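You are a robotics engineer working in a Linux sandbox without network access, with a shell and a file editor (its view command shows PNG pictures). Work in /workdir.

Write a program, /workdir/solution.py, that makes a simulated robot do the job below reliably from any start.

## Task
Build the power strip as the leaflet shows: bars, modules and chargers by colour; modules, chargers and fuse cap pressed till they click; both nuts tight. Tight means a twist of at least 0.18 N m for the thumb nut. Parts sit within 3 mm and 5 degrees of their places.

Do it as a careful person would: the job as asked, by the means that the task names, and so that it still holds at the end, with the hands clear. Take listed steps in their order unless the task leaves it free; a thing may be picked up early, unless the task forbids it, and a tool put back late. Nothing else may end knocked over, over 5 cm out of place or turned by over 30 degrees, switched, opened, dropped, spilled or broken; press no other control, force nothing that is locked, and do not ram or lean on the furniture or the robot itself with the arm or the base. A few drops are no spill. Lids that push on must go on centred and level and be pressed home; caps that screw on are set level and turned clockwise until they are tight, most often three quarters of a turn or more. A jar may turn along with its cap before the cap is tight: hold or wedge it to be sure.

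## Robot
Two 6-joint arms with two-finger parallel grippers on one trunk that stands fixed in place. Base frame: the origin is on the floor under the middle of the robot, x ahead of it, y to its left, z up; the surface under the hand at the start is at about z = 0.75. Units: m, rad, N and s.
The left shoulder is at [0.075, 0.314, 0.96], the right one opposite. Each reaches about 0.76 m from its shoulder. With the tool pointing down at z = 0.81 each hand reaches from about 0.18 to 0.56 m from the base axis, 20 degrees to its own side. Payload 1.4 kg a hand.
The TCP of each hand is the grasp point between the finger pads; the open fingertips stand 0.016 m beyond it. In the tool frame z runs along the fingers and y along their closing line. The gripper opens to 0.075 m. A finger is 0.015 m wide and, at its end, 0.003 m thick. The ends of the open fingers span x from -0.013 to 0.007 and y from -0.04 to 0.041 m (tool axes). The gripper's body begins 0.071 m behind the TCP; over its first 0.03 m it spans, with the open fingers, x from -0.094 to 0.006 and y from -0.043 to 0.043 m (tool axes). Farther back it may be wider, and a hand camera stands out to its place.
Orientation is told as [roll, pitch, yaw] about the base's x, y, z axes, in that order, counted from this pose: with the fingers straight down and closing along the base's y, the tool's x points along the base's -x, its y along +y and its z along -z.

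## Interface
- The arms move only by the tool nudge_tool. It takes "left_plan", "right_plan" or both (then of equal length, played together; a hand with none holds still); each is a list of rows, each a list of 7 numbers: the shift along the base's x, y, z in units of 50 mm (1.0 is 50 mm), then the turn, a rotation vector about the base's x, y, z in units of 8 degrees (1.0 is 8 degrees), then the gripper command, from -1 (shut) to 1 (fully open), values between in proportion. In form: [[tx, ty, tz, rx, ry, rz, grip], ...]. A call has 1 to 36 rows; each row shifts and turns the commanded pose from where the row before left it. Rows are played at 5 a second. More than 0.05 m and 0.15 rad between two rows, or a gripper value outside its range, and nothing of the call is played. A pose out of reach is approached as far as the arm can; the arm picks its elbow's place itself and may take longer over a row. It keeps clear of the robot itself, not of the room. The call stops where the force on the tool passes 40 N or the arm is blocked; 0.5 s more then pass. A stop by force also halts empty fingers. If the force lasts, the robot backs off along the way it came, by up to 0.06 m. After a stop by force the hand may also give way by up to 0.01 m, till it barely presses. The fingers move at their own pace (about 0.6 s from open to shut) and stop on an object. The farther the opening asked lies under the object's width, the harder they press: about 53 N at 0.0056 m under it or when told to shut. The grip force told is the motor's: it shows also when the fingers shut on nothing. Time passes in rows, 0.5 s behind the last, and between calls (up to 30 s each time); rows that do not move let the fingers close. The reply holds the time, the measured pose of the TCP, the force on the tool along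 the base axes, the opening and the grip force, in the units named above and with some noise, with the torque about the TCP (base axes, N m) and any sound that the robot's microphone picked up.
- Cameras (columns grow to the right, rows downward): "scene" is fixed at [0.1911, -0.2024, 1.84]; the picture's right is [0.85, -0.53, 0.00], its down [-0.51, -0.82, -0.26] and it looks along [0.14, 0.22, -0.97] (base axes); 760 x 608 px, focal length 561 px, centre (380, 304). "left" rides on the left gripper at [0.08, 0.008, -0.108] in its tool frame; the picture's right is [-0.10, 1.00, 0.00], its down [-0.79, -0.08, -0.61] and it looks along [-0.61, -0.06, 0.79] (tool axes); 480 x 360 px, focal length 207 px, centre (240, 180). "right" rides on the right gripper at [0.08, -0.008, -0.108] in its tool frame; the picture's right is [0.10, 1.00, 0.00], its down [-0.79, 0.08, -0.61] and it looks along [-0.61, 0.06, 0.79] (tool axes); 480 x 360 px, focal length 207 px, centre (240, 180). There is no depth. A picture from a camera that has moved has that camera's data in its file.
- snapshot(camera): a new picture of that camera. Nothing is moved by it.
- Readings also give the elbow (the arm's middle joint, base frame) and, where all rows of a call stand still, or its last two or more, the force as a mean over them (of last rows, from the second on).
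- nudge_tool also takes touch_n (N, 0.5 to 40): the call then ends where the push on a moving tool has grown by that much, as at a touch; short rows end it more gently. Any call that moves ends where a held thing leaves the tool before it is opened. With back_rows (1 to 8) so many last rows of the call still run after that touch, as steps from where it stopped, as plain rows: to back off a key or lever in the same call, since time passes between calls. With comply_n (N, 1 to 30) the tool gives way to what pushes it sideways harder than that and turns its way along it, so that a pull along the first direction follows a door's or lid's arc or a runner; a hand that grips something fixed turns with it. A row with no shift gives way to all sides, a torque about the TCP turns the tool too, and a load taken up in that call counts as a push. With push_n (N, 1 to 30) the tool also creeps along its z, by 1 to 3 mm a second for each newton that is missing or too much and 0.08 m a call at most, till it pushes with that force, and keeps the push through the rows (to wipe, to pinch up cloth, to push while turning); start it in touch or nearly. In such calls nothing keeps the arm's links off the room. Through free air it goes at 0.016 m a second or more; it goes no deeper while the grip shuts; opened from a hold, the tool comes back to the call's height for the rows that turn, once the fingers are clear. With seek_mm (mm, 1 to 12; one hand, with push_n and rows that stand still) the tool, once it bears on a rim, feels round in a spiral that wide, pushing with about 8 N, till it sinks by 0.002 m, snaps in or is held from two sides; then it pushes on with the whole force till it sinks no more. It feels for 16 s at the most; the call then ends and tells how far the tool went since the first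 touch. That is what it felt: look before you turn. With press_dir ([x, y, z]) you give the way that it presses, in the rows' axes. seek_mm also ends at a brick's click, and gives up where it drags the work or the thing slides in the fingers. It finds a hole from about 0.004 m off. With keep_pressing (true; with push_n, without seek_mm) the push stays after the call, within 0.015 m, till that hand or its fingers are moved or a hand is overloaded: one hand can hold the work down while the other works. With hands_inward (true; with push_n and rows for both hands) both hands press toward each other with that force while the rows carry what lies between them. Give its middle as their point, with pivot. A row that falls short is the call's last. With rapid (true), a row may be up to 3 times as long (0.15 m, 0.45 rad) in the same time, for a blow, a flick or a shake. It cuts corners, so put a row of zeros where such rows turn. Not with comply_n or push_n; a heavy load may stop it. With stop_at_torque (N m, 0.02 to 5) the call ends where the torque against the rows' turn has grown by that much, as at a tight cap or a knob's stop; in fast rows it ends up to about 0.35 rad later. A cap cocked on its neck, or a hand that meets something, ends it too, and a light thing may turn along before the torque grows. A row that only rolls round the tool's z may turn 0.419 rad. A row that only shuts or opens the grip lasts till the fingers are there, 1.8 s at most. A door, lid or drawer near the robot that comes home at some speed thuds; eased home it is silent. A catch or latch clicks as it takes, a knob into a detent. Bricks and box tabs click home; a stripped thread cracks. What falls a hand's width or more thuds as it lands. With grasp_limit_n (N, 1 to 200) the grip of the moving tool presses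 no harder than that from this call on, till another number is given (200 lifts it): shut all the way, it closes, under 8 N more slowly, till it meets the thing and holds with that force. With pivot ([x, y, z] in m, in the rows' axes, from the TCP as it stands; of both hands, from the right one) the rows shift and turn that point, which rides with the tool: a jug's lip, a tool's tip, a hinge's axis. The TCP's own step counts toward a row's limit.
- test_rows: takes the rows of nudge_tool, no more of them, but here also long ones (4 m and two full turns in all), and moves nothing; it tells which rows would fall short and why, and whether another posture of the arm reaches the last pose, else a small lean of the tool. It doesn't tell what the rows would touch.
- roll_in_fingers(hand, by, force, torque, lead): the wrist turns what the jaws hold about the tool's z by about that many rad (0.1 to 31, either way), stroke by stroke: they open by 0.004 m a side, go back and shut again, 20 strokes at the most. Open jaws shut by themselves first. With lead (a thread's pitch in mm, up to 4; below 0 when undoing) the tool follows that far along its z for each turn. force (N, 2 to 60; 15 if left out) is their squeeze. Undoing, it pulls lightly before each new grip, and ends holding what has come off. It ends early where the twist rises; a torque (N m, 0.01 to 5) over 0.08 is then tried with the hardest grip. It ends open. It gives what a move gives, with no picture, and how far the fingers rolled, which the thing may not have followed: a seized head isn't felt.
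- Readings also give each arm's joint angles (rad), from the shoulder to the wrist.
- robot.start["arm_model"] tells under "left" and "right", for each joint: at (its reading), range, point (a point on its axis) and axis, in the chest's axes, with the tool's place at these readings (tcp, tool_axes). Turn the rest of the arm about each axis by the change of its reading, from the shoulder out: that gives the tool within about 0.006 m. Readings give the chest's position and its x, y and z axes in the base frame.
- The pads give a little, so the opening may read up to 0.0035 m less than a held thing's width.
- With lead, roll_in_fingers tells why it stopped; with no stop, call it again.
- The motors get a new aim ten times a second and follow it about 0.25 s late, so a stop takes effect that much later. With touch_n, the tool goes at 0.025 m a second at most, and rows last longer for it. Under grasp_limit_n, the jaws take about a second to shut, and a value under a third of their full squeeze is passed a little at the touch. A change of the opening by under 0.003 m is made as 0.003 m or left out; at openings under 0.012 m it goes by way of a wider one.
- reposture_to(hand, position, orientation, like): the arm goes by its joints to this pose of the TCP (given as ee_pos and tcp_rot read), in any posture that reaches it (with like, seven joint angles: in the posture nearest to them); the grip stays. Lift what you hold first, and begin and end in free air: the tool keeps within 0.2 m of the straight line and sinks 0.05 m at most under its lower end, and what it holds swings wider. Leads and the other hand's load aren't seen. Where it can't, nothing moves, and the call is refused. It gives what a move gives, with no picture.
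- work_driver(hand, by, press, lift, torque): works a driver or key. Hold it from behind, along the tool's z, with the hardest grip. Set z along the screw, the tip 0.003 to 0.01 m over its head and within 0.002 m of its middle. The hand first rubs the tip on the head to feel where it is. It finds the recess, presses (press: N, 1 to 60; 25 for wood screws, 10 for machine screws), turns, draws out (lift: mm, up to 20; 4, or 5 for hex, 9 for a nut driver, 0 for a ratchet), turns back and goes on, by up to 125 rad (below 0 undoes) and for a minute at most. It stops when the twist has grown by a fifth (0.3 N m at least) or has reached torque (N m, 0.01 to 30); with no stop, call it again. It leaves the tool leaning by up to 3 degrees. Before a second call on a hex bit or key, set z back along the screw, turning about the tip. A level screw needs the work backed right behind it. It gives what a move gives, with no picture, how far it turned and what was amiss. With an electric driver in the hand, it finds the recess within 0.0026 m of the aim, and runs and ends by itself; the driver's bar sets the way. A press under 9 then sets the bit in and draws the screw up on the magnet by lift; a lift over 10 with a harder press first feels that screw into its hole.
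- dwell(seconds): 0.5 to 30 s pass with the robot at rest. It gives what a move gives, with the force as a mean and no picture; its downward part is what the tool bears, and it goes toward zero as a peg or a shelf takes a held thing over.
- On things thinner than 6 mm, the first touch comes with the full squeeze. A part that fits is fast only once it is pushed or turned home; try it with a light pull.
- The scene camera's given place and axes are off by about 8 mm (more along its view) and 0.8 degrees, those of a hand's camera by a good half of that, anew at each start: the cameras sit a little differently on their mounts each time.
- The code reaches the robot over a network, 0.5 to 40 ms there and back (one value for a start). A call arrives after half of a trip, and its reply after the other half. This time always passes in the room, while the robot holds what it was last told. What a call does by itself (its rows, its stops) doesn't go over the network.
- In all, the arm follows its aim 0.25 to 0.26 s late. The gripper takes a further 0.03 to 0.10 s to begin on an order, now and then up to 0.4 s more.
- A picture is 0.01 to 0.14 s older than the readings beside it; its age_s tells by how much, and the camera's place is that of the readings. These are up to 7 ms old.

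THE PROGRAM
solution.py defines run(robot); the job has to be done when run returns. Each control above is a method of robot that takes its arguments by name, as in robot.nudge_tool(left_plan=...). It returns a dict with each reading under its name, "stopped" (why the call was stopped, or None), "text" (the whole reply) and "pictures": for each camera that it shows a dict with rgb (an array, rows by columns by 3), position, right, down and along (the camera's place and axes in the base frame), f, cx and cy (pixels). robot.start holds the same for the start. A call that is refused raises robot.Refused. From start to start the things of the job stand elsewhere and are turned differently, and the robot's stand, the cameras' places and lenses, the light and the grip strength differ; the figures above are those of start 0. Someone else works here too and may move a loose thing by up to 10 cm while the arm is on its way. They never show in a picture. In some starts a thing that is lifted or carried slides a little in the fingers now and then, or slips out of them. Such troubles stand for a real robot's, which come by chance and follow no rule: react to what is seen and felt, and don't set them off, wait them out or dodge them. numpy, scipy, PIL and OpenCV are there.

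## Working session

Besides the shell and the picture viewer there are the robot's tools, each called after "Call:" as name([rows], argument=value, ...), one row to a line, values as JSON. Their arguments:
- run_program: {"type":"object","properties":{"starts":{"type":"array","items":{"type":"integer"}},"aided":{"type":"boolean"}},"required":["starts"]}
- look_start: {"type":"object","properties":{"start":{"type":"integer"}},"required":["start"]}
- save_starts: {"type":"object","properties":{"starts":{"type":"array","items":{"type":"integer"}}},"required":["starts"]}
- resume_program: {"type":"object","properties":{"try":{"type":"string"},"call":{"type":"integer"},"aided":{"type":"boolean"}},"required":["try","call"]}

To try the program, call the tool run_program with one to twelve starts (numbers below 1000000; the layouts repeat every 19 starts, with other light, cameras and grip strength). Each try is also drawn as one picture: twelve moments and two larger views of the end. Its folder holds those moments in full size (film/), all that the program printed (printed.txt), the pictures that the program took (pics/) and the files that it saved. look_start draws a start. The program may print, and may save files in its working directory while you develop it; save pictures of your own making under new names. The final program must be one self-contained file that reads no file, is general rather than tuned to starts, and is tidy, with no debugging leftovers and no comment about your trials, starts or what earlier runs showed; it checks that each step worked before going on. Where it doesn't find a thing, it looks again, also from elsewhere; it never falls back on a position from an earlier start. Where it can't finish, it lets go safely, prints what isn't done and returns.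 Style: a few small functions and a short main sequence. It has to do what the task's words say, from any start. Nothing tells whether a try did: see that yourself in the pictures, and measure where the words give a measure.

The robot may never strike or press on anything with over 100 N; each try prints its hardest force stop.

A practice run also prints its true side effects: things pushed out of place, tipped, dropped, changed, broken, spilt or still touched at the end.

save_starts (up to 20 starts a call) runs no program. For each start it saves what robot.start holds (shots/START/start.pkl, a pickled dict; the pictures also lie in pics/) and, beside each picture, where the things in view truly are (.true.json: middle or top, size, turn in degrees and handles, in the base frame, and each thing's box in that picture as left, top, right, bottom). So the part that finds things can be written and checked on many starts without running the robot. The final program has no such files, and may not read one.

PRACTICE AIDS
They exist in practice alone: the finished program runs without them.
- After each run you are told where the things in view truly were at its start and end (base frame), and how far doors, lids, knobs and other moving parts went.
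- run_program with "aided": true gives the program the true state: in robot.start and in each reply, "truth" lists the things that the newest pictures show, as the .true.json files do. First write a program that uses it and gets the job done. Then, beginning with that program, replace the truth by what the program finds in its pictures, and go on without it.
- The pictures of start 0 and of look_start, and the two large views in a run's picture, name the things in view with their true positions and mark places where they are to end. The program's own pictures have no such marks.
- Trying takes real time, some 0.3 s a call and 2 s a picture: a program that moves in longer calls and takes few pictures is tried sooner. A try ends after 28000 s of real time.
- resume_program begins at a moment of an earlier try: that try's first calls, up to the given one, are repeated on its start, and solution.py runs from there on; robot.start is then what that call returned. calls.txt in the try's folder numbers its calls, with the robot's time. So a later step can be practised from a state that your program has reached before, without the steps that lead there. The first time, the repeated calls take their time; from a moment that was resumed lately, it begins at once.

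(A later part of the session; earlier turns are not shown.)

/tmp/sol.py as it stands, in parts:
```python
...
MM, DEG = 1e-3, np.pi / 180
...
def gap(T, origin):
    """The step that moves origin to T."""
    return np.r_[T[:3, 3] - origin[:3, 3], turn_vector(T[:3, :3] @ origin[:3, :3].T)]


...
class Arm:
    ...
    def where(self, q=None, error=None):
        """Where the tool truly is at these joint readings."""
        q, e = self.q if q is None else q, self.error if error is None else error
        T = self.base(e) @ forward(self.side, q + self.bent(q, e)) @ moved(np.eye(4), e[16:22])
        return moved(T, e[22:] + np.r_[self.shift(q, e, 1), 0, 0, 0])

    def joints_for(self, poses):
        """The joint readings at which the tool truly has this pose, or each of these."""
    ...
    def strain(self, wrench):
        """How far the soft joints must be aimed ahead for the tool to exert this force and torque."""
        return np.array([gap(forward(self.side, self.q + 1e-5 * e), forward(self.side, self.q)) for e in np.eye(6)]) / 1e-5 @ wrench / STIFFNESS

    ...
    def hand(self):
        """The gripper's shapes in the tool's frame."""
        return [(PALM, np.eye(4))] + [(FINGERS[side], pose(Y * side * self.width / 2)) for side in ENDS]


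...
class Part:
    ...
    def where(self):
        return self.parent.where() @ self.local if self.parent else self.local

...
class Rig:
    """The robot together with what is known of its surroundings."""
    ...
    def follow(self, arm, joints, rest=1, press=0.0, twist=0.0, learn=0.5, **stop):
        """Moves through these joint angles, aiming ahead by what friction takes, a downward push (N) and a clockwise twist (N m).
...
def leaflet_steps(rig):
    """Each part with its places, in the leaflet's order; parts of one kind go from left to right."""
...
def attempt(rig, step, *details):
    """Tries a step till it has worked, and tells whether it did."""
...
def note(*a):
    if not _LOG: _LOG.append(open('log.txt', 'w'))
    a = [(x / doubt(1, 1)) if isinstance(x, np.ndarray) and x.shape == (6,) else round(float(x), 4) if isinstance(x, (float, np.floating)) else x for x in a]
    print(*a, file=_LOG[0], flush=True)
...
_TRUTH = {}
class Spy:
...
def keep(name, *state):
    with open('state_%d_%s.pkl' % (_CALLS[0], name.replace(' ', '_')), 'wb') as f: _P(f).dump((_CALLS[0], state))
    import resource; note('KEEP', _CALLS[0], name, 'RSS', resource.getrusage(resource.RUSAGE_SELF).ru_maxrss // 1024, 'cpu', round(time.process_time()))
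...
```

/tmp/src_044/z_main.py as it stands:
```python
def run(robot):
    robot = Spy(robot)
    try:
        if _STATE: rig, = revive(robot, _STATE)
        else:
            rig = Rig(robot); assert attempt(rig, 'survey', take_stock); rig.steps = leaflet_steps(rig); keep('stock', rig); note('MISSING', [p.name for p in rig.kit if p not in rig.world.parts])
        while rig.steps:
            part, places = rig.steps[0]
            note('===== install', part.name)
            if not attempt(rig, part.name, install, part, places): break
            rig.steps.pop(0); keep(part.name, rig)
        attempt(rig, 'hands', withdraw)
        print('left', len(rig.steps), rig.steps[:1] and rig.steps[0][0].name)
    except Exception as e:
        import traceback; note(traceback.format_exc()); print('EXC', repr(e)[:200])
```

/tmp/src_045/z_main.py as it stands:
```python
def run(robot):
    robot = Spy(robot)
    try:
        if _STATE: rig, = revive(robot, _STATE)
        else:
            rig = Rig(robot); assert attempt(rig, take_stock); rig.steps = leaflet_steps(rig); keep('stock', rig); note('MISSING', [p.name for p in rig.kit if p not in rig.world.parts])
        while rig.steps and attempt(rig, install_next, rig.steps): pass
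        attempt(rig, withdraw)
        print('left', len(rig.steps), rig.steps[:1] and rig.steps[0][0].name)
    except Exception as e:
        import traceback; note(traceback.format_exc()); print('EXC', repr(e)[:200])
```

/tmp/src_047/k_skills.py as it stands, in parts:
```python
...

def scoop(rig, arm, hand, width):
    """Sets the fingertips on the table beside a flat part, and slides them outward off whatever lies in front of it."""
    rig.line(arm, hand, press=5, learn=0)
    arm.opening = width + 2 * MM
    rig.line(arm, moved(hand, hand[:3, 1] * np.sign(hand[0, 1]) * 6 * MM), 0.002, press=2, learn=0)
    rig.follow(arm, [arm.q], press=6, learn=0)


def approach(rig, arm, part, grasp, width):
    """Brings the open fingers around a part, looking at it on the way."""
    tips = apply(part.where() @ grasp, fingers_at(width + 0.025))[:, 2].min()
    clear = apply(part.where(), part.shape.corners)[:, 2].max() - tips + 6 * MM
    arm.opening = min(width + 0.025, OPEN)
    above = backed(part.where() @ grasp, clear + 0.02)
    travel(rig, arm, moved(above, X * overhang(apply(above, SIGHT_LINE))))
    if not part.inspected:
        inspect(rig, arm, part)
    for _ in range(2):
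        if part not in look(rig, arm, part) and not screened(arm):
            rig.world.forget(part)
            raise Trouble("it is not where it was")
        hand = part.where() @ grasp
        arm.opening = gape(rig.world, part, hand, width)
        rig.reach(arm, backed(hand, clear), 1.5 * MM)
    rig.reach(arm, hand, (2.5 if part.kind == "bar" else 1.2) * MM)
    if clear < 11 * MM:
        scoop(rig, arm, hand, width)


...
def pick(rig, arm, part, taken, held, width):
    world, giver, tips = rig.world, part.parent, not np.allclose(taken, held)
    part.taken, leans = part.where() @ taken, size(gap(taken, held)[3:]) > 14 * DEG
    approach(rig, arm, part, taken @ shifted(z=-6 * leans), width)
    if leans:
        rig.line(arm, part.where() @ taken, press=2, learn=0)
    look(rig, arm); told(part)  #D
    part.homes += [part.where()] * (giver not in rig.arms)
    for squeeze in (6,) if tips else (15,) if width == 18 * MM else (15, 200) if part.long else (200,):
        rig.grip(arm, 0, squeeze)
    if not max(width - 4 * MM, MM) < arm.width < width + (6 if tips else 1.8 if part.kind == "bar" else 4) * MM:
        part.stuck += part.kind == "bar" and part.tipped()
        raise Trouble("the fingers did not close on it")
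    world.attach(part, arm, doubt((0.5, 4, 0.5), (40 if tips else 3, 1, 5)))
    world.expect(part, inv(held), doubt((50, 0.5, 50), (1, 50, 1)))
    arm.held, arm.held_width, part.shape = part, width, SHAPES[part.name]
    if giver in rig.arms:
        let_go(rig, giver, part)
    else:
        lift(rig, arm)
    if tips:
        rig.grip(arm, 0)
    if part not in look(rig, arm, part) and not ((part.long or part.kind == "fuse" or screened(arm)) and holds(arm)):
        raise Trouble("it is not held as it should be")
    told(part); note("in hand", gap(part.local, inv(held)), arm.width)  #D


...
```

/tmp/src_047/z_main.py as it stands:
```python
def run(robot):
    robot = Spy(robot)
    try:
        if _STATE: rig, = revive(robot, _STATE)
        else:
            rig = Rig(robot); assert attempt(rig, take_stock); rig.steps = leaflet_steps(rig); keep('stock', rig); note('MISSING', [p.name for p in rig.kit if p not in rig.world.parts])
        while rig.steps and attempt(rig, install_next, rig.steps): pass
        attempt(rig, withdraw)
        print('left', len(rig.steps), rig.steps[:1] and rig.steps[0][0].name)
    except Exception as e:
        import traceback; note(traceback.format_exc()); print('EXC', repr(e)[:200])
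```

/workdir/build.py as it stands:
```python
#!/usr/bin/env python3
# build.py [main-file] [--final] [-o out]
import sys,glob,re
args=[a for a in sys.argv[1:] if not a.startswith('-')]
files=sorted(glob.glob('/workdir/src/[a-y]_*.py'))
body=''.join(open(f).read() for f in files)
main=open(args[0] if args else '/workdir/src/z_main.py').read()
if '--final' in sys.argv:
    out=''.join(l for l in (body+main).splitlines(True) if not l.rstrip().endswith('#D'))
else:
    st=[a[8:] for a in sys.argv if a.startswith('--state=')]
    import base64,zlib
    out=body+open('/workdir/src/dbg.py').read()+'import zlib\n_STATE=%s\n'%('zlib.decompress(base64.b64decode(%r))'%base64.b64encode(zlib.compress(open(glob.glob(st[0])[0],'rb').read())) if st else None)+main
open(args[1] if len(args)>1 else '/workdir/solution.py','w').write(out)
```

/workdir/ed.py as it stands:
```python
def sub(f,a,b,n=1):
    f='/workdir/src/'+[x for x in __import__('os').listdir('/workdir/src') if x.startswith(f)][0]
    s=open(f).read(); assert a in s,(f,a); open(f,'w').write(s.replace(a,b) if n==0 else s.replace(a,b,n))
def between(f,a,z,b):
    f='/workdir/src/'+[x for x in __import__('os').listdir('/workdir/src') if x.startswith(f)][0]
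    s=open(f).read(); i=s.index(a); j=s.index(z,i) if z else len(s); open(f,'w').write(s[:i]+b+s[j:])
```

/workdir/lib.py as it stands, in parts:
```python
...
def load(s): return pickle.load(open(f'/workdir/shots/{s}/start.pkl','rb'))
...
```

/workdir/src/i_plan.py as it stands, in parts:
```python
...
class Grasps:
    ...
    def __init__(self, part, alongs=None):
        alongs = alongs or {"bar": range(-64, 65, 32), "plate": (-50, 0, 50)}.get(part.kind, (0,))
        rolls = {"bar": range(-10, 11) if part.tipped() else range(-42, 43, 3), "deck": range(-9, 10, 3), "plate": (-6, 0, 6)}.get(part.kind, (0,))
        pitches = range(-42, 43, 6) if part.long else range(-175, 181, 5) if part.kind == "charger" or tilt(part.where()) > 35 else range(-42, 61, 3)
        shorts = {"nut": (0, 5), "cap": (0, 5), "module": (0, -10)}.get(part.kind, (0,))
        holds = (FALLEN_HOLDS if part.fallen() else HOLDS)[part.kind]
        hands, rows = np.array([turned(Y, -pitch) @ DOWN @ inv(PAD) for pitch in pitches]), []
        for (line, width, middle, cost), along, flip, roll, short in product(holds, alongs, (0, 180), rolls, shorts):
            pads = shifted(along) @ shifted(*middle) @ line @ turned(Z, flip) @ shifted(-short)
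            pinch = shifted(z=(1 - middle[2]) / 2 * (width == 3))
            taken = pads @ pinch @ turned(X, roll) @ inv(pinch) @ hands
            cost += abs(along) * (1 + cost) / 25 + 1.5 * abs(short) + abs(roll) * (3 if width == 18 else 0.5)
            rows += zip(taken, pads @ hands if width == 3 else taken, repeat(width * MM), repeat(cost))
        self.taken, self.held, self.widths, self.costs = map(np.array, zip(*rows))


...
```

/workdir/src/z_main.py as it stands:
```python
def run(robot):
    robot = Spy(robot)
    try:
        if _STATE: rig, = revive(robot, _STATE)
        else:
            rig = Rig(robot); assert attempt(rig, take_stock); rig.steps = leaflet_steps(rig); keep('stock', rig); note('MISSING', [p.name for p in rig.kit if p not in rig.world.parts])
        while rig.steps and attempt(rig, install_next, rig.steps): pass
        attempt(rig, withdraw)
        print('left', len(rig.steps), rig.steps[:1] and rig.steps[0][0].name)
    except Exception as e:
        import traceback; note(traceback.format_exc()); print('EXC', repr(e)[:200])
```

```bash
cd /workdir && export OMP_NUM_THREADS=1 && grep -n "shot" runs/047_start216/log.txt | sed -n 1,200p | awk '$1 ~ /#(116|119|124|131|133|135|137)$/' ; grep -n "shot" runs/047_start212/log.txt | awk '$1 ~ /#(100|101|102|103|104|105|106|107|108|109|11[0-9])$/'; python3 -c "
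import json,glob
for s in (3,7):
    d=json.load(open(f'shots/{s}/pics/000_scene.true.json'))
    for t in (d if isinstance(d,list) else d['things'] if 'things' in d else list(d.values())[0]):
        if 'bar' in t['name'] or 'rack' in t['name'] or 'chassis' in t['name']: print(s, t)
"
```

```text
652:#116 shot 60 left
658:#119 shot 61 left
665:#124 shot 62 left
676:#131 shot 63 left
679:#133 shot 64 left
682:#135 shot 65 left
685:#137 shot 66 left
619:#101 shot 50 left
625:#104 shot 51 left
634:#110 shot 52 left
647:#116 shot 53 left
654:#119 shot 54 left
3 {'name': 'strip chassis', 'centre': [0.438, 0.021, 0.784], 'size': [0.39, 0.074, 0.069], 'yaw': -87.0, 'tilt': 0, 'foot_top_z': [0.75, 0.819], 'box': [297, 194, 492, 340]}
3 {'name': 'brown bus bar', 'centre': [0.546, 0.212, 0.761], 'size': [0.289, 0.003, 0.018], 'yaw': -87.0, 'tilt': 0, 'foot_top_z': [0.752, 0.77], 'box': [297, 116, 418, 214]}
3 {'name': 'green bus bar', 'centre': [0.61, 0.211, 0.751], 'size': [0.289, 0.003, 0.018], 'yaw': -87.0, 'tilt': 90, 'foot_top_z': [0.75, 0.753], 'box': [319, 96, 445, 193]}
3 {'name': 'blue bus bar', 'centre': [0.513, 0.21, 0.761], 'size': [0.289, 0.003, 0.018], 'yaw': -87.0, 'tilt': 0, 'foot_top_z': [0.752, 0.77], 'box': [285, 129, 406, 227]}
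7 {'name': 'strip chassis', 'centre': [0.329, 0.059, 0.784], 'size': [0.39, 0.074, 0.069], 'yaw': 95.0, 'tilt': 0, 'foot_top_z': [0.75, 0.819], 'box': [344, 280, 424, 338]}
7 {'name': 'brown bus bar', 'centre': [0.446, 0.262, 0.761], 'size': [0.289, 0.003, 0.018], 'yaw': -87.0, 'tilt': 0, 'foot_top_z': [0.752, 0.77], 'box': [343, 243, 394, 280]}
7 {'name': 'green bus bar', 'centre': [0.508, 0.271, 0.751], 'size': [0.289, 0.003, 0.018], 'yaw': -84.0, 'tilt': 90, 'foot_top_z': [0.75, 0.753], 'box': [347, 237, 420, 274]}
7 {'name': 'blue bus bar', 'centre': [0.413, 0.26, 0.761], 'size': [0.289, 0.003, 0.018], 'yaw': -87.0, 'tilt': 0, 'foot_top_z': [0.752, 0.77], 'box': [343, 252, 382, 283]}
```

```bash
cd /workdir && export OMP_NUM_THREADS=1 && python3 sh.py 047_start216 63 64 60 62 -n -s 2
```

```text
(no output)
```

View /workdir/v/a.png

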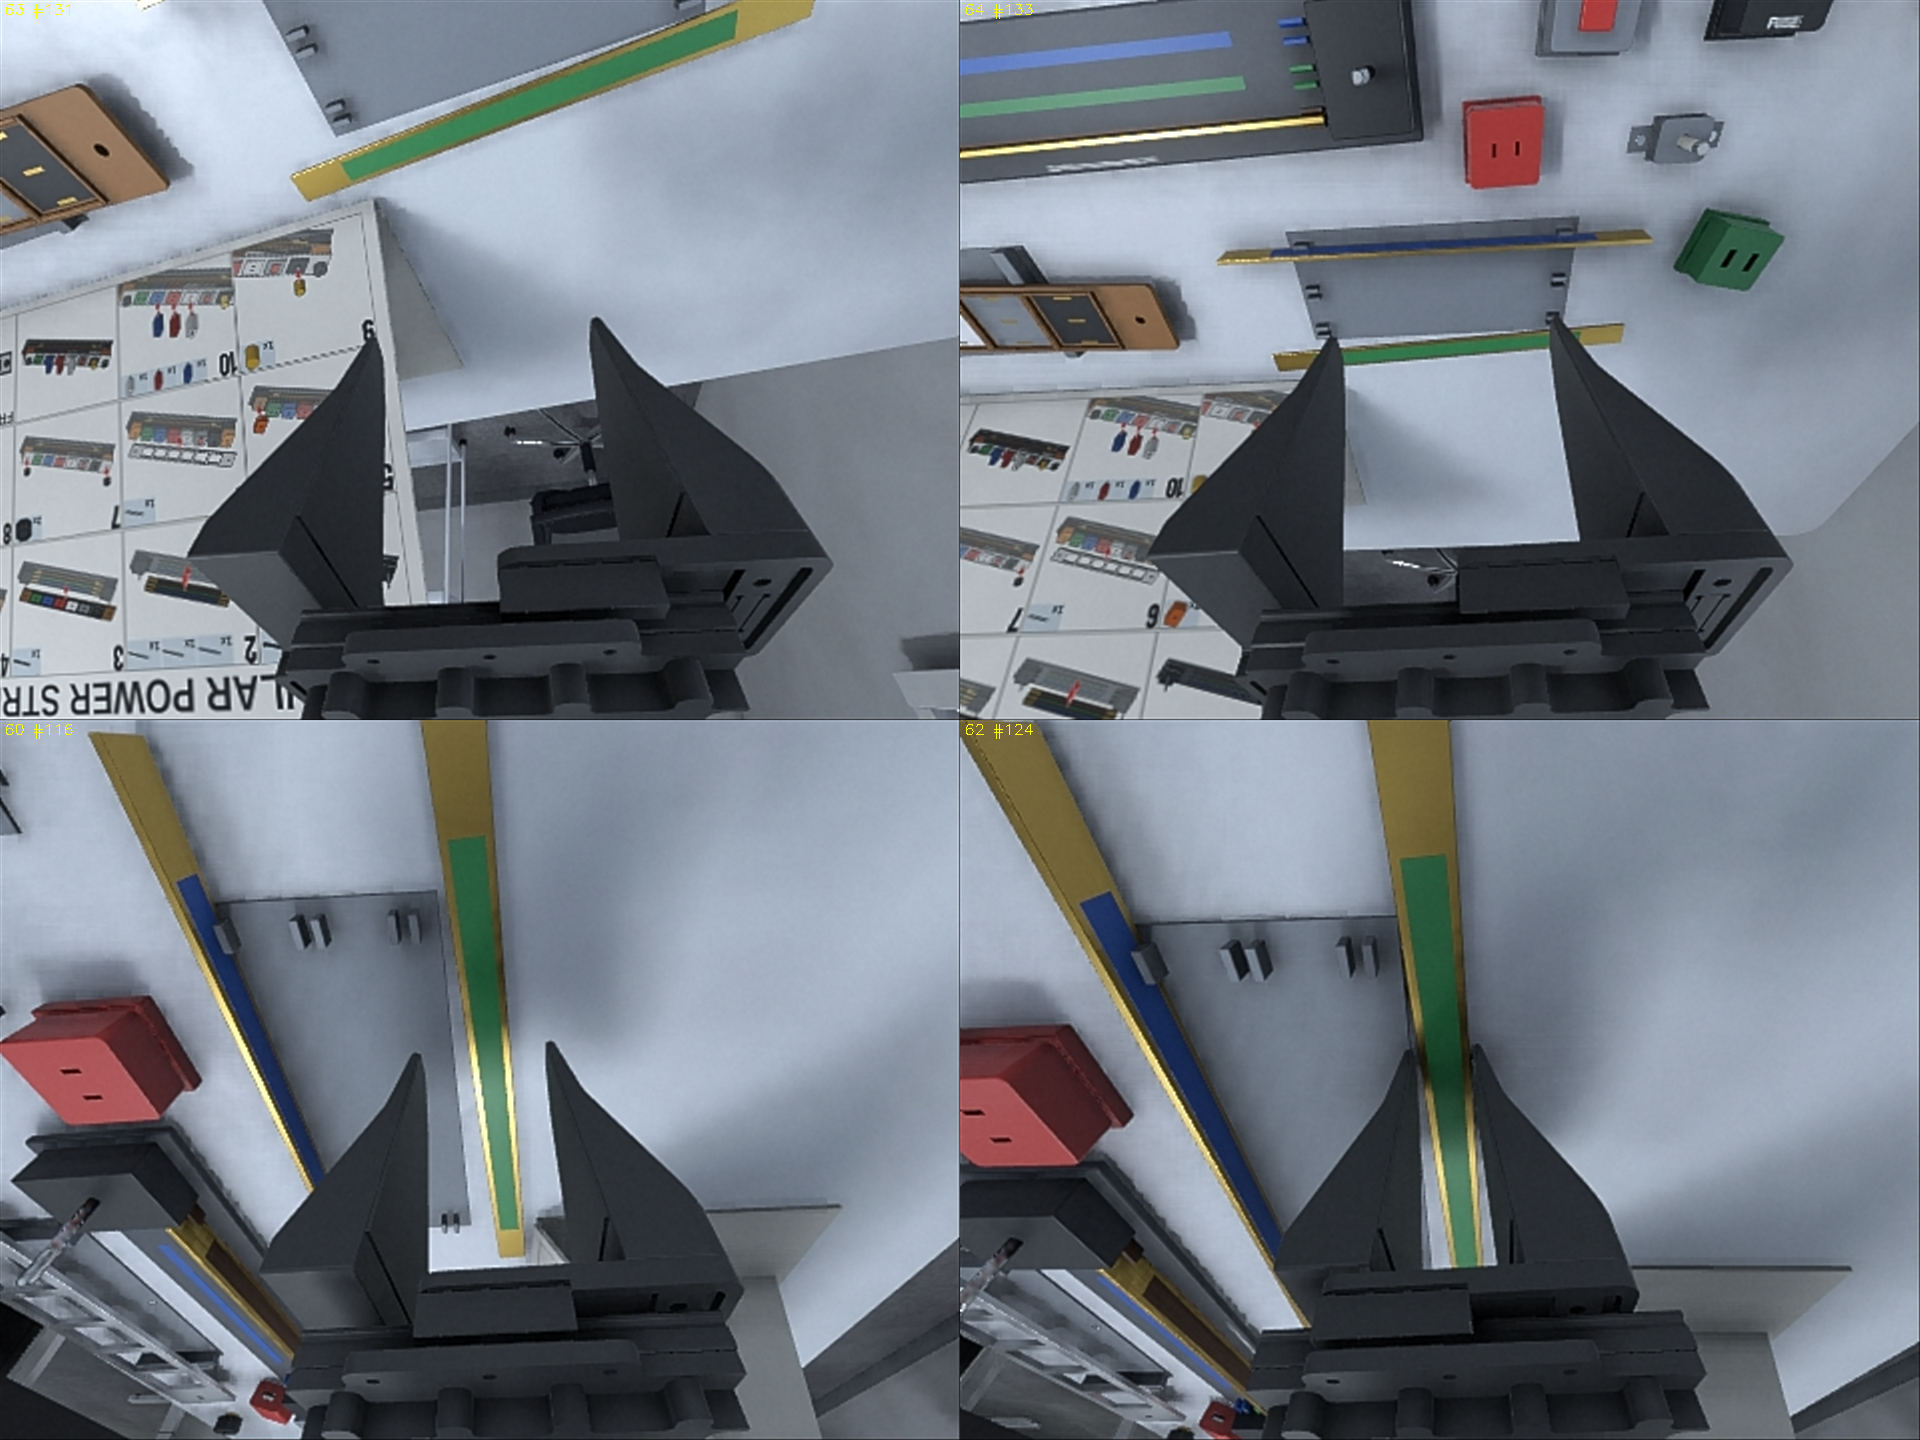

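```bash
cd /workdir && export OMP_NUM_THREADS=1 && for r in 047_start212 042_start193 039_start136; do echo == $r; ./st $r 'install green bar' 19 'guess|discover' 150; done; python3 sh.py 047_start212 50 51 52 -n -s 4 -c 170,90,330,260 -k 3
```

```text
== 047_start212
===== install green bar
way green bar 26.2994 [(0, 3891, 1)] 1 2
route right 16 0.0 0.075
#98 165.1 r 17 at [259.8 -480.7 950.2] lag [-1.4 0.2 0.6] F [2.6 -0.7 -0.3] w 20.0
route left 20 0.0202 0.0185
#100 175.0 l 43 at [602.1 254.4 798.8] lag [1.2 3. 3.3] F [3. 0. -0.] w 43.5
#101 shot 50 left
see left green bar 364 0.91 False [-2.7 2.3 -3.1 0. -0. -0.2]
#102 176.2 l 3 at [606.9 258.1 781.1] lag [-1.6 3. -3.5] F [2.7 0.2 0.4] w 27.3
 miss [1.6 0.2 3.1 0.1 -0.5 -0.2]
#103 177.2 l 2 at [605.7 258. 778. ] lag [-0.3 1.9 2.1] F [2.2 0.8 0.8] w 27.3
 miss [0.5 0. -0. 0.1 -0.1 0.1]
#104 shot 51 left
see left green bar 349 0.92 False [-0.5 -0.2 -1.8 -0.1 0. -0. ]
#105 178.3 l 2 at [608.1 258.4 771.3] lag [-2. 0.7 -4.4] F [-0.2 0.5 1.2] w 27.3
 miss [2.2 0.6 2.8 -0.1 -0.6 0.1]
#106 179.2 l 2 at [604.1 258. 767.3] lag [-1.5 0.7 -2.1] F [-1.4 0.6 0. ] w 27.3
 miss [-1.9 0.3 -1.2 0.1 0.5 -0.1]
#107 180.6 l 3 at [603.8 258.9 766.3] lag [-13. 3.7 -21. ] F [3.7 0.6 4.6] w 27.3
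== 042_start193
===== install green bar
way green bar 29.7633 [(0, 2617, 1)] 1 2
route right 16 0.0 0.0779
#123 173.1 r 17 at [262.8 -482.2 948.4] lag [-3.6 2.7 2.3] F [1.6 -1.2 -0.2] w 19.8
route left 20 0.0285 0.007
#125 182.9 l 43 at [602.2 256.5 798.1] lag [1.5 0.3 3.9] F [1. -0.3 -0.2] w 43.5
#126 shot 66 left
see left green bar 353 0.94 False [-2.5 0.8 -1.8 -0.1 0. -0.1]
#127 184.2 l 3 at [604.9 258.2 781.6] lag [-0.7 1. -6.5] F [-0.7 -0.5 0.6] w 24.4
 miss [0.1 0.1 4. -0. -0. 0.1]
#128 185.1 l 2 at [603.9 258.2 773.3] lag [0.6 0.2 1.2] F [2. -0.1 -0.2] w 24.4
 miss [-0.9 -0. -4.2 0. 0.2 0.1]
#129 186.0 l 2 at [605.8 257.6 781.3] lag [1.2 0.7 3. ] F [-4.5 0.3 0.7] w 24.4
 miss [1. -0.6 3.7 -0.1 -0.3 -0.3]
#130 186.9 l 2 at [605.2 258.2 776.5] lag [-0.9 0.7 -2.3] F [-1.4 0.1 1.2] w 24.4
 miss [0.4 0. -1.1 0. -0. 0. ]
#131 shot 67 left
see left green bar 348 0.89 False [-0.5 -0.8 -0.7 -0.4 0. -0. ]
#132 187.9 l 2 at [605.8 259.7 778.4] lag [0.1 -0.8 2.3] F [1.1 -0.7 -0.4] w 24.4
== 039_start136
===== install green bar
way green bar 29.2732 [(0, 2632, 1)] 1 2
route right 16 0.0 0.0728
#95 161.7 r 17 at [260.2 -481.8 948. ] lag [-1. 1.3 2.2] F [1.3 -0.3 -0.4] w 20.0
route left 20 0.0203 0.0217
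#97 171.4 l 43 at [605.3 256.4 800.6] lag [1. 1. 0.5] F [2.2 -0.3 0.2] w 43.3
#98 shot 48 left
see left green bar 368 0.99 False [-3.3 3.8 -2.4 -0.1 0.1 -0.3]
#99 172.7 l 3 at [604.7 256.1 778.4] lag [2.6 0.7 -1.7] F [-4.1 0.4 1.1] w 27.4
 miss [-1.7 -0.8 0.8 -0.1 0.1 -0. ]
#100 173.6 l 2 at [606.5 257.9 777.4] lag [0.9 0.2 -1.7] F [-1.1 -0.5 0. ] w 27.4
 miss [0.1 1.1 -0.2 -0.1 -0.2 0. ]
#101 shot 49 left
see left green bar 363 0.98 False [-0.5 -0.4 0.2 -0.5 0.2 -0.1]
#102 174.7 l 2 at [606.1 258.8 776.9] lag [0.8 -1.2 -1.3] F [-3.2 0.8 -0.1] w 27.4
 miss [-0.4 2.1 -0.7 0. 0.1 0.5]
#103 175.6 l 2 at [606.6 255. 779. ] lag [1.7 -0.9 1.1] F [-4.5 -1.2 -0.2] w 27.4
 miss [0.1 -1.6 1.4 -0.1 -0.2 -0.2]
#104 176.6 l 2 at [606.1 255.4 774.7] lag [0. 1.4 -0.5] F [1.5 0. -0.2] w 27.4
```

View /workdir/v/a.png

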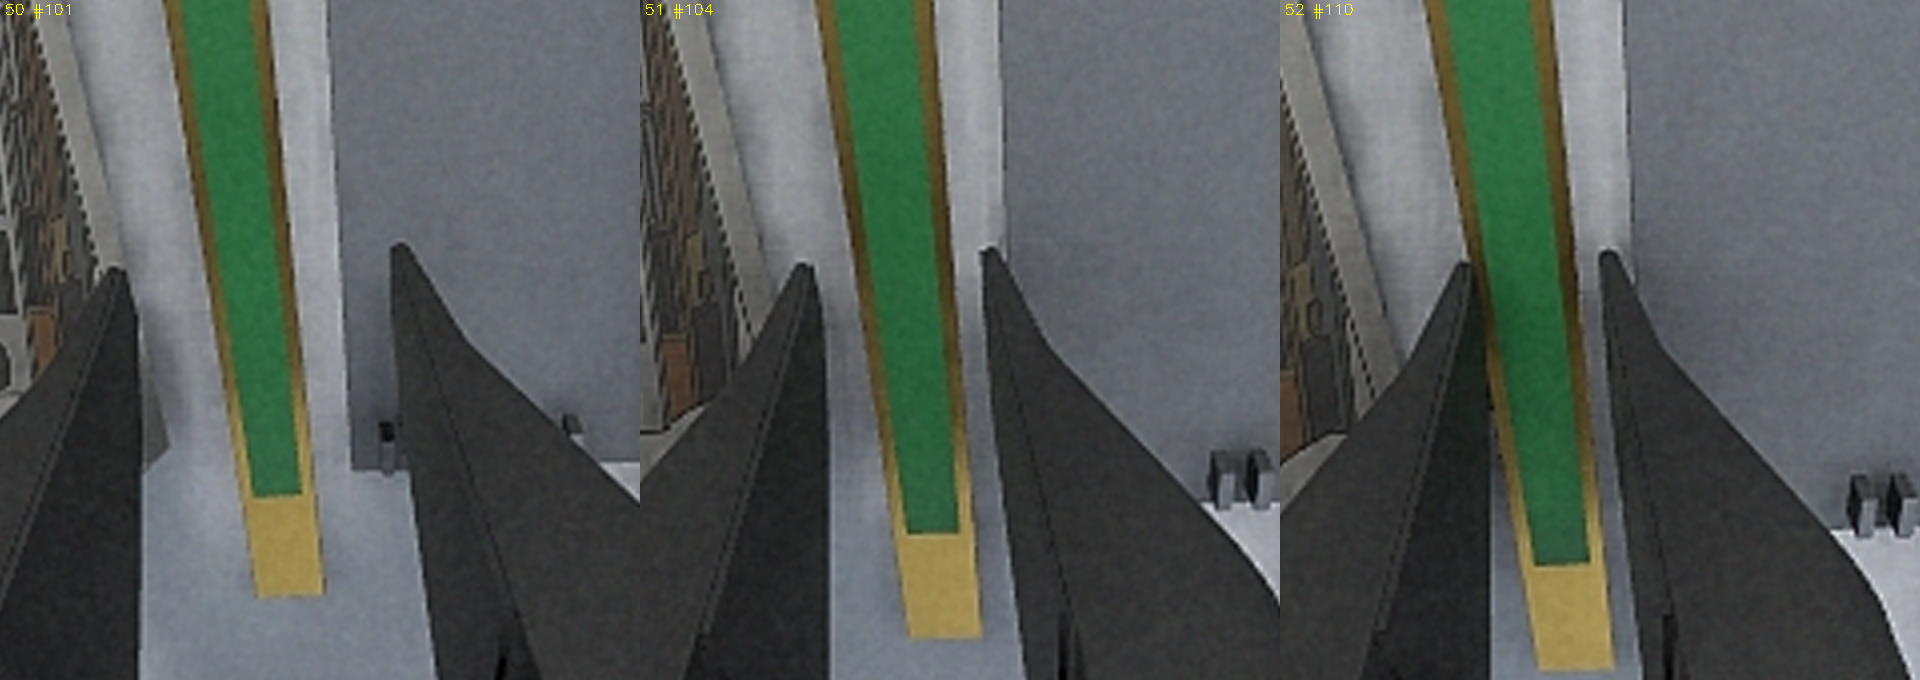

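```bash
cd /workdir && export OMP_NUM_THREADS=1 && for r in 047_start212 042_start193 039_start136 038_start117; do echo == $r; ./st $r 'install green bar' 60 'guess|discover|shot|route|see|miss' 150 | awk '/G: 15/{f=1} {a[NR]=$0} f&&!d{d=NR} END{for(i=d-7;i<=d+3;i++)print a[i]}'; done
```

```text
== 047_start212
#103 177.2 l 2 at [605.7 258. 778. ] lag [-0.3 1.9 2.1] F [2.2 0.8 0.8] w 27.3
#105 178.3 l 2 at [608.1 258.4 771.3] lag [-2. 0.7 -4.4] F [-0.2 0.5 1.2] w 27.3
#106 179.2 l 2 at [604.1 258. 767.3] lag [-1.5 0.7 -2.1] F [-1.4 0.6 0. ] w 27.3
#107 180.6 l 3 at [603.8 258.9 766.3] lag [-13. 3.7 -21. ] F [3.7 0.6 4.6] w 27.3
#108 182.3 l 6 at [604.9 258.1 766.8] lag [-2.5 1.8 -10.4] F [-2.2 0.4 2.6] w 20.3
#109 183.7 l 4 at [604.6 258.9 765.7] lag [-18.5 5.8 -29.1] F [1. 0.9 5.9] w 20.3
 TRUE green bar est [609.3 211.7 752.1] 93.4 true None
#111 185.6 l 2 {G: 15} at [600.3 259.8 766.3] lag [-14.6 6.2 -29.5] F [0.2 0. 6.1] w 0.0
TROUBLE green bar: the fingers did not close on it
KEEP 111 trouble RSS 324 cpu 63
#112 186.5 l 2 at [601. 258.7 768.8] lag [-1.8 2.6 -3.1] F [2. 0.5 0.4] w 0.0
== 042_start193
#132 187.9 l 2 at [605.8 259.7 778.4] lag [0.1 -0.8 2.3] F [1.1 -0.7 -0.4] w 24.4
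#133 188.9 l 2 at [605.1 257.6 776.3] lag [-0.5 -2. 2.8] F [0.7 -0.1 0.9] w 24.4
#134 189.8 l 2 at [606.4 258.6 770. ] lag [-2.6 -1.4 -5.9] F [0.2 -1.3 0.7] w 24.4
#135 191.2 l 4 at [603.5 258.9 765.3] lag [-16.5 0.2 -23.4] F [-4.4 -0.4 4.2] w 24.4
#136 193.1 l 7 at [605.4 257.6 767.2] lag [-2.3 -0.1 -10.2] F [-2.5 0.7 1.2] w 20.2
#137 194.5 l 4 at [604.4 258.3 766.1] lag [-18.8 2.3 -27.8] F [-1.2 -0.8 3.4] w 20.2 felt [8.8 -0.1 11.4 -0.4 -1.7 0. ]
 TRUE green bar est [609. 212.8 751.6] 93.5 true None
#139 195.7 l 2 {G: 15} at [603.9 259.6 766. ] lag [-17.6 3.4 -27.6] F [0.6 -0.2 5.1] w 17.5
#140 197.7 l 7 at [598.3 258.4 791.2] lag [1.1 -0.4 2.7] F [-0.2 -0.5 -0.2] w 17.5
 TRUE green bar est [601.7 211.2 776.8] 93.8 true None
in hand [3.1 -0.8 -2.8 0.5 -0. -0.6] 0.0175
== 039_start136
#104 176.6 l 2 at [606.1 255.4 774.7] lag [0. 1.4 -0.5] F [1.5 0. -0.2] w 27.4
#105 177.5 l 2 at [606.9 255.3 781.5] lag [-0.2 1.2 -1.8] F [-1.8 -0.1 1.4] w 27.4
#106 178.7 l 3 at [605.7 255.5 767.6] lag [1.4 2.7 -4.9] F [1.6 -0.1 4.5] w 27.4 felt [-15.3 0.2 -17. 0.9 3.2 -0.4]
#107 180.0 l 4 at [605.1 256.1 766.2] lag [-12.6 5.6 -24.8] F [-0.9 -0.7 5.2] w 27.4
#108 182.0 l 7 at [603.6 256. 765.7] lag [0.2 3.3 -8.8] F [-2.1 0.2 1.6] w 20.4
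#109 183.3 l 4 at [603.6 256.6 765.7] lag [-16. 4.1 -29.2] F [0. -0.6 5.4] w 20.4
 TRUE green bar est [609.7 211.6 751.7] 93.4 true {[0.606, 0.211, 0.751], 'yaw': -85.0, 'tilt': 90}
#111 184.8 l 2 {G: 15} at [605.9 257.7 765.6] lag [-15. 4.5 -28.5] F [-0.1 -0.6 5.7] w 17.4
#112 186.7 l 7 at [601. 258. 793.1] lag [3. -0.3 6. ] F [-0.3 -0.4 -1. ] w 17.4
 TRUE green bar est [603.8 211.4 778.8] 93.1 true {[0.601, 0.212, 0.776], 'yaw': -86.0, 'tilt': 90}
in hand [2.3 -0.7 -2.3 0.2 -0.5 -0.5] 0.0174
== 038_start117
#106 178.1 l 2 at [607.8 260.2 781.1] lag [-0.4 -1.6 -3.1] F [-2. 1.2 0.1] w 26.6 felt [12.3 -5.6 9.6 -1.2 -3.4 -0.2]
#107 179.0 l 2 at [607.1 260.1 777.9] lag [1.4 -0.6 2.1] F [-0.2 -0.2 0.1] w 26.6
#108 179.9 l 2 at [606.3 259. 766. ] lag [-0.3 -0.9 -1.7] F [-4.8 0. 0.6] w 26.6 felt [30.2 3.5 14.3 0.3 -7.4 1.4]
#109 181.1 l 3 at [604.6 260.3 764. ] lag [-11.4 3.7 -15.4] F [2.1 -0.2 3.8] w 26.6 felt [-13.1 -0.3 -7.8 0.1 3.1 -0.7]
#110 182.8 l 6 at [605.3 259.1 764.3] lag [-0.6 1.4 -6.2] F [-1.1 -0.7 0.9] w 19.6
#111 184.2 l 4 at [604.6 260.2 763.2] lag [-14.4 4.6 -26.4] F [1.3 0.4 6.7] w 19.6 felt [-10.9 -2.8 -7.3 -0.3 2.1 -0.4]
 TRUE green bar est [609.7 213.6 751.9] 93.5 true {[0.607, 0.211, 0.751], 'yaw': -86.0, 'tilt': 90}
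#113 185.4 l 2 {G: 15} at [605.9 261.8 763.8] lag [-13.5 5.5 -26.1] F [0.8 0. 5.9] w 17.6 felt [-9.9 -2. -4.6 -0.1 1.9 -0.6]
#114 187.3 l 7 at [601.2 260.6 794.7] lag [2.4 -0.4 4.8] F [0. 0.4 -0.9] w 17.6
 TRUE green bar est [603.9 211.9 783. ] 93.2 true {[0.602, 0.212, 0.78], 'yaw': -86.0, 'tilt': 90}
in hand [4.1 -0.4 -5.3 0.5 0.6 -0.4] 0.0176
```

```bash
cd /workdir && export OMP_NUM_THREADS=1 && cat > exp/m_flat2.py <<'EOF'
def run(robot):
    robot = Spy(robot)
    def show(tag, r=None):
        p = robot.snapshot(camera='left'); t = [t for t in _TRUTH['t'] if t['name'] == 'green bus bar']
        cv2.imwrite('k_%s.png' % tag, p['pictures']['left']['rgb'][..., ::-1])
        print(tag, r and (r['left_ee_pos'], r['left_tcp_rot'], r['left_gripper_width'], r['left_grip_force'], r['left_ft_force']), t and (t[0]['centre'], t[0]['foot_top_z'], t[0]['tilt'], t[0]['yaw']))
    show('a', robot.start)
    for w in (17, 13, 0):
        r = robot.nudge_tool(left_plan=[[0, 0, 0, 0, 0, 0, 2 * w / 75 - 1]] * 2, grasp_limit_n=15)
        show('w%d' % w, r)
EOF
python3 build.py exp/m_flat2.py; sed -n 105,113p runs/047_start212/calls.txt | cut -c1-200
```

```text
105 178.3 s nudge_tool
106 179.2 s nudge_tool
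107 180.6 s nudge_tool
108 182.3 s nudge_tool
109 183.7 s nudge_tool
110 183.7 s snapshot
111 185.6 s nudge_tool
112 186.5 s nudge_tool
113 187.7 s nudge_tool
```

Call:
resume_program(try="047_start212", call=110, aided=true)

```text
start 212: the program ran to its end; ended at 187 s after 7 calls; force stops 0; side effects: rail bar green is still touched; picture: runs/050_start212/film.png
truly, at the start (base frame, m): strip chassis middle [0.438, 0.021, 0.784], turned -87.0 degrees; brown bus bar middle [0.546, 0.212, 0.761], turned -87.0 degrees; green bus bar middle [0.61, 0.211, 0.751], turned -87.0 degrees; blue bus bar middle [0.513, 0.21, 0.761], turned -87.0 degrees; module deck middle [0.567, -0.182, 0.766], turned -87.0 degrees; face plate middle [0.303, 0.011, 0.764], turned -85.0 degrees; end block middle [0.323, -0.413, 0.76], turned -152.0 degrees; end block middle [0.485, -0.289, 0.76], turned -168.0 degrees; cartridge fuse middle [0.448, 0.357, 0.769], turned -87.0 degrees; fuse module middle [0.372, 0.393, 0.766], turned -97.0 degrees; lamp module middle [0.371, 0.267, 0.765], turned -87.0 degrees; white socket module middle [0.275, 0.397, 0.764], turned 56.0 degrees; red socket module middle [0.443, 0.289, 0.764], turned -91.0 degrees; blue socket module middle [0.3, 0.26, 0.764], turned -51.0 degrees; usb module middle [0.449, 0.505, 0.764], turned 151.0 degrees; thumb nut middle [0.349, -0.251, 0.758], turned 94.0 degrees
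truly, at the end (base frame, m): strip chassis middle [0.438, 0.021, 0.784], turned -87.0 degrees; brown bus bar middle [0.419, 0.019, 0.767], turned -87.0 degrees; green bus bar middle [0.61, 0.211, 0.751], turned -86.0 degrees; blue bus bar middle [0.513, 0.21, 0.761], turned -87.0 degrees; module deck middle [0.567, -0.182, 0.766], turned -87.0 degrees; face plate middle [0.303, 0.011, 0.764], turned -85.0 degrees; end block middle [0.323, -0.413, 0.76], turned -152.0 degrees; end block middle [0.485, -0.289, 0.76], turned -168.0 degrees; cartridge fuse middle [0.448, 0.357, 0.769], turned -87.0 degrees; fuse module middle [0.372, 0.393, 0.766], turned -97.0 degrees; lamp module middle [0.371, 0.267, 0.765], turned -87.0 degrees; white socket module middle [0.275, 0.397, 0.764], turned 56.0 degrees; red socket module middle [0.443, 0.289, 0.764], turned -91.0 degrees; blue socket module middle [0.3, 0.26, 0.764], turned -51.0 degrees; usb module middle [0.449, 0.505, 0.764], turned 151.0 degrees; thumb nut middle [0.349, -0.251, 0.758], turned 94.0 degrees
a ([0.6221, 0.2577, 0.7757], [-0.111, 0.087, 1.621], 0.0203, 0.1, [1.6, -0.3, 7.5]) ([0.61, 0.211, 0.751], [0.75, 0.753], 90, -86.0)
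w17 ([0.6224, 0.2578, 0.7757], [-0.111, 0.087, 1.621], 0.0173, 0.6, [1.0, 0.1, 5.8]) ([0.609, 0.211, 0.751], [0.75, 0.753], 90, -86.0)
w13 ([0.6219, 0.2576, 0.7757], [-0.11, 0.089, 1.622], 0.0146, 2.4, [0.0, -0.3, 5.6]) ([0.609, 0.211, 0.751], [0.75, 0.753], 90, -86.0)
w0 ([0.6174, 0.2569, 0.7753], [-0.094, 0.091, 1.621], 0.0, 41.9, [-1.3, 0.5, 5.3]) ([0.61, 0.211, 0.751], [0.75, 0.753], 90, -86.0)
```

```bash
cd /workdir && export OMP_NUM_THREADS=1 && cat ed.py && cat src/z_main.py src/z_final.py exp/m_one.py && python3 - <<'EOF'
from ed import *
between('k', 'def scoop(', 'def approach(', '''def scoop(rig, arm, hand, width):
    """Sets the fingertips down beside a flat part, and slides the nearer one up to it, off whatever lies in front of it."""
    outward, joints = hand[:3, 1] * np.sign(hand[0, 1]), arm.joints_for(hand)
    for push in (0, *np.arange(1, 7, 0.5)):
        rig.follow(arm, [joints + arm.strain(np.r_[outward * push, 0, 0, 0])], press=2.5, learn=0)
        if gap(arm.where(), hand)[:3] @ outward > (arm.width - width) / 2 - MM:
            break
    rig.follow(arm, [arm.q], press=4, learn=0)


''')
sub('k', "(15,) if width == 18 * MM else (15, 200) if part.long else (200,)", "(15, 200) if part.long and width != 18 * MM else (200,)")
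sub('i', "repeat(width * MM), repeat(cost))", "repeat(width * MM), cost + np.abs(pitches) * (width == 18))")
EOF
grep -n "def scoop" -A12 src/k_skills.py
```

```text
def sub(f,a,b,n=1):
    f='/workdir/src/'+[x for x in __import__('os').listdir('/workdir/src') if x.startswith(f)][0]
    s=open(f).read(); assert a in s,(f,a); open(f,'w').write(s.replace(a,b) if n==0 else s.replace(a,b,n))
def between(f,a,z,b):
    f='/workdir/src/'+[x for x in __import__('os').listdir('/workdir/src') if x.startswith(f)][0]
    s=open(f).read(); i=s.index(a); j=s.index(z,i) if z else len(s); open(f,'w').write(s[:i]+b+s[j:])
def run(robot):
    robot = Spy(robot)
    try:
        if _STATE: rig, = revive(robot, _STATE)
        else:
            rig = Rig(robot); assert attempt(rig, take_stock); rig.steps = leaflet_steps(rig); keep('stock', rig); note('MISSING', [p.name for p in rig.kit if p not in rig.world.parts])
        while rig.steps and attempt(rig, install_next, rig.steps): pass
        attempt(rig, withdraw)
        print('left', len(rig.steps), rig.steps[:1] and rig.steps[0][0].name)
    except Exception as e:
        import traceback; note(traceback.format_exc()); print('EXC', repr(e)[:200])
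def run(robot):
    rig = Rig(robot)
    steps = leaflet_steps(rig) if attempt(rig, take_stock) else []
    if steps and all(attempt(rig, install_next, steps) for _ in range(len(steps))):
        print("The power strip is built.")
    else:
        print("Not done:", ", ".join(part.name for part, _ in steps) or "the whole power strip")
    if not attempt(rig, withdraw):
        print("Not done: the hands are not clear")
def run(robot):
    robot = Spy(robot)
    try:
        rig, = revive(robot, _STATE)
        print(attempt(rig, install_next, rig.steps))
    except Exception as e:
        import traceback; note(traceback.format_exc()); print('EXC', repr(e)[:200])
124:def scoop(rig, arm, hand, width):
125-    """Sets the fingertips down beside a flat part, and slides the nearer one up to it, off whatever lies in front of it."""
126-    outward, joints = hand[:3, 1] * np.sign(hand[0, 1]), arm.joints_for(hand)
127-    for push in (0, *np.arange(1, 7, 0.5)):
128-        rig.follow(arm, [joints + arm.strain(np.r_[outward * push, 0, 0, 0])], press=2.5, learn=0)
129-        if gap(arm.where(), hand)[:3] @ outward > (arm.width - width) / 2 - MM:
130-            break
131-    rig.follow(arm, [arm.q], press=4, learn=0)
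132-
133-
134-def approach(rig, arm, part, grasp, width):
135-    """Brings the open fingers around a part, looking at it on the way."""
136-    tips = apply(part.where() @ grasp, fingers_at(width + 0.025))[:, 2].min()
```

```bash
cd /workdir && export OMP_NUM_THREADS=1 && cat > exp/m_green.py <<'EOF'
def run(robot):
    robot = Spy(robot)
    try:
        rig = Rig(robot); assert attempt(rig, take_stock); rig.steps = leaflet_steps(rig)
        rig.steps = [s for s in rig.steps if s[0].name == 'green bar']; keep('stock', rig)
        print(attempt(rig, install_next, rig.steps))
    except Exception as e:
        import traceback; note(traceback.format_exc()); print('EXC', repr(e)[:200])
    raise SystemError('experiment')
EOF
python3 build.py exp/m_green.py
```

```text
(no output)
```

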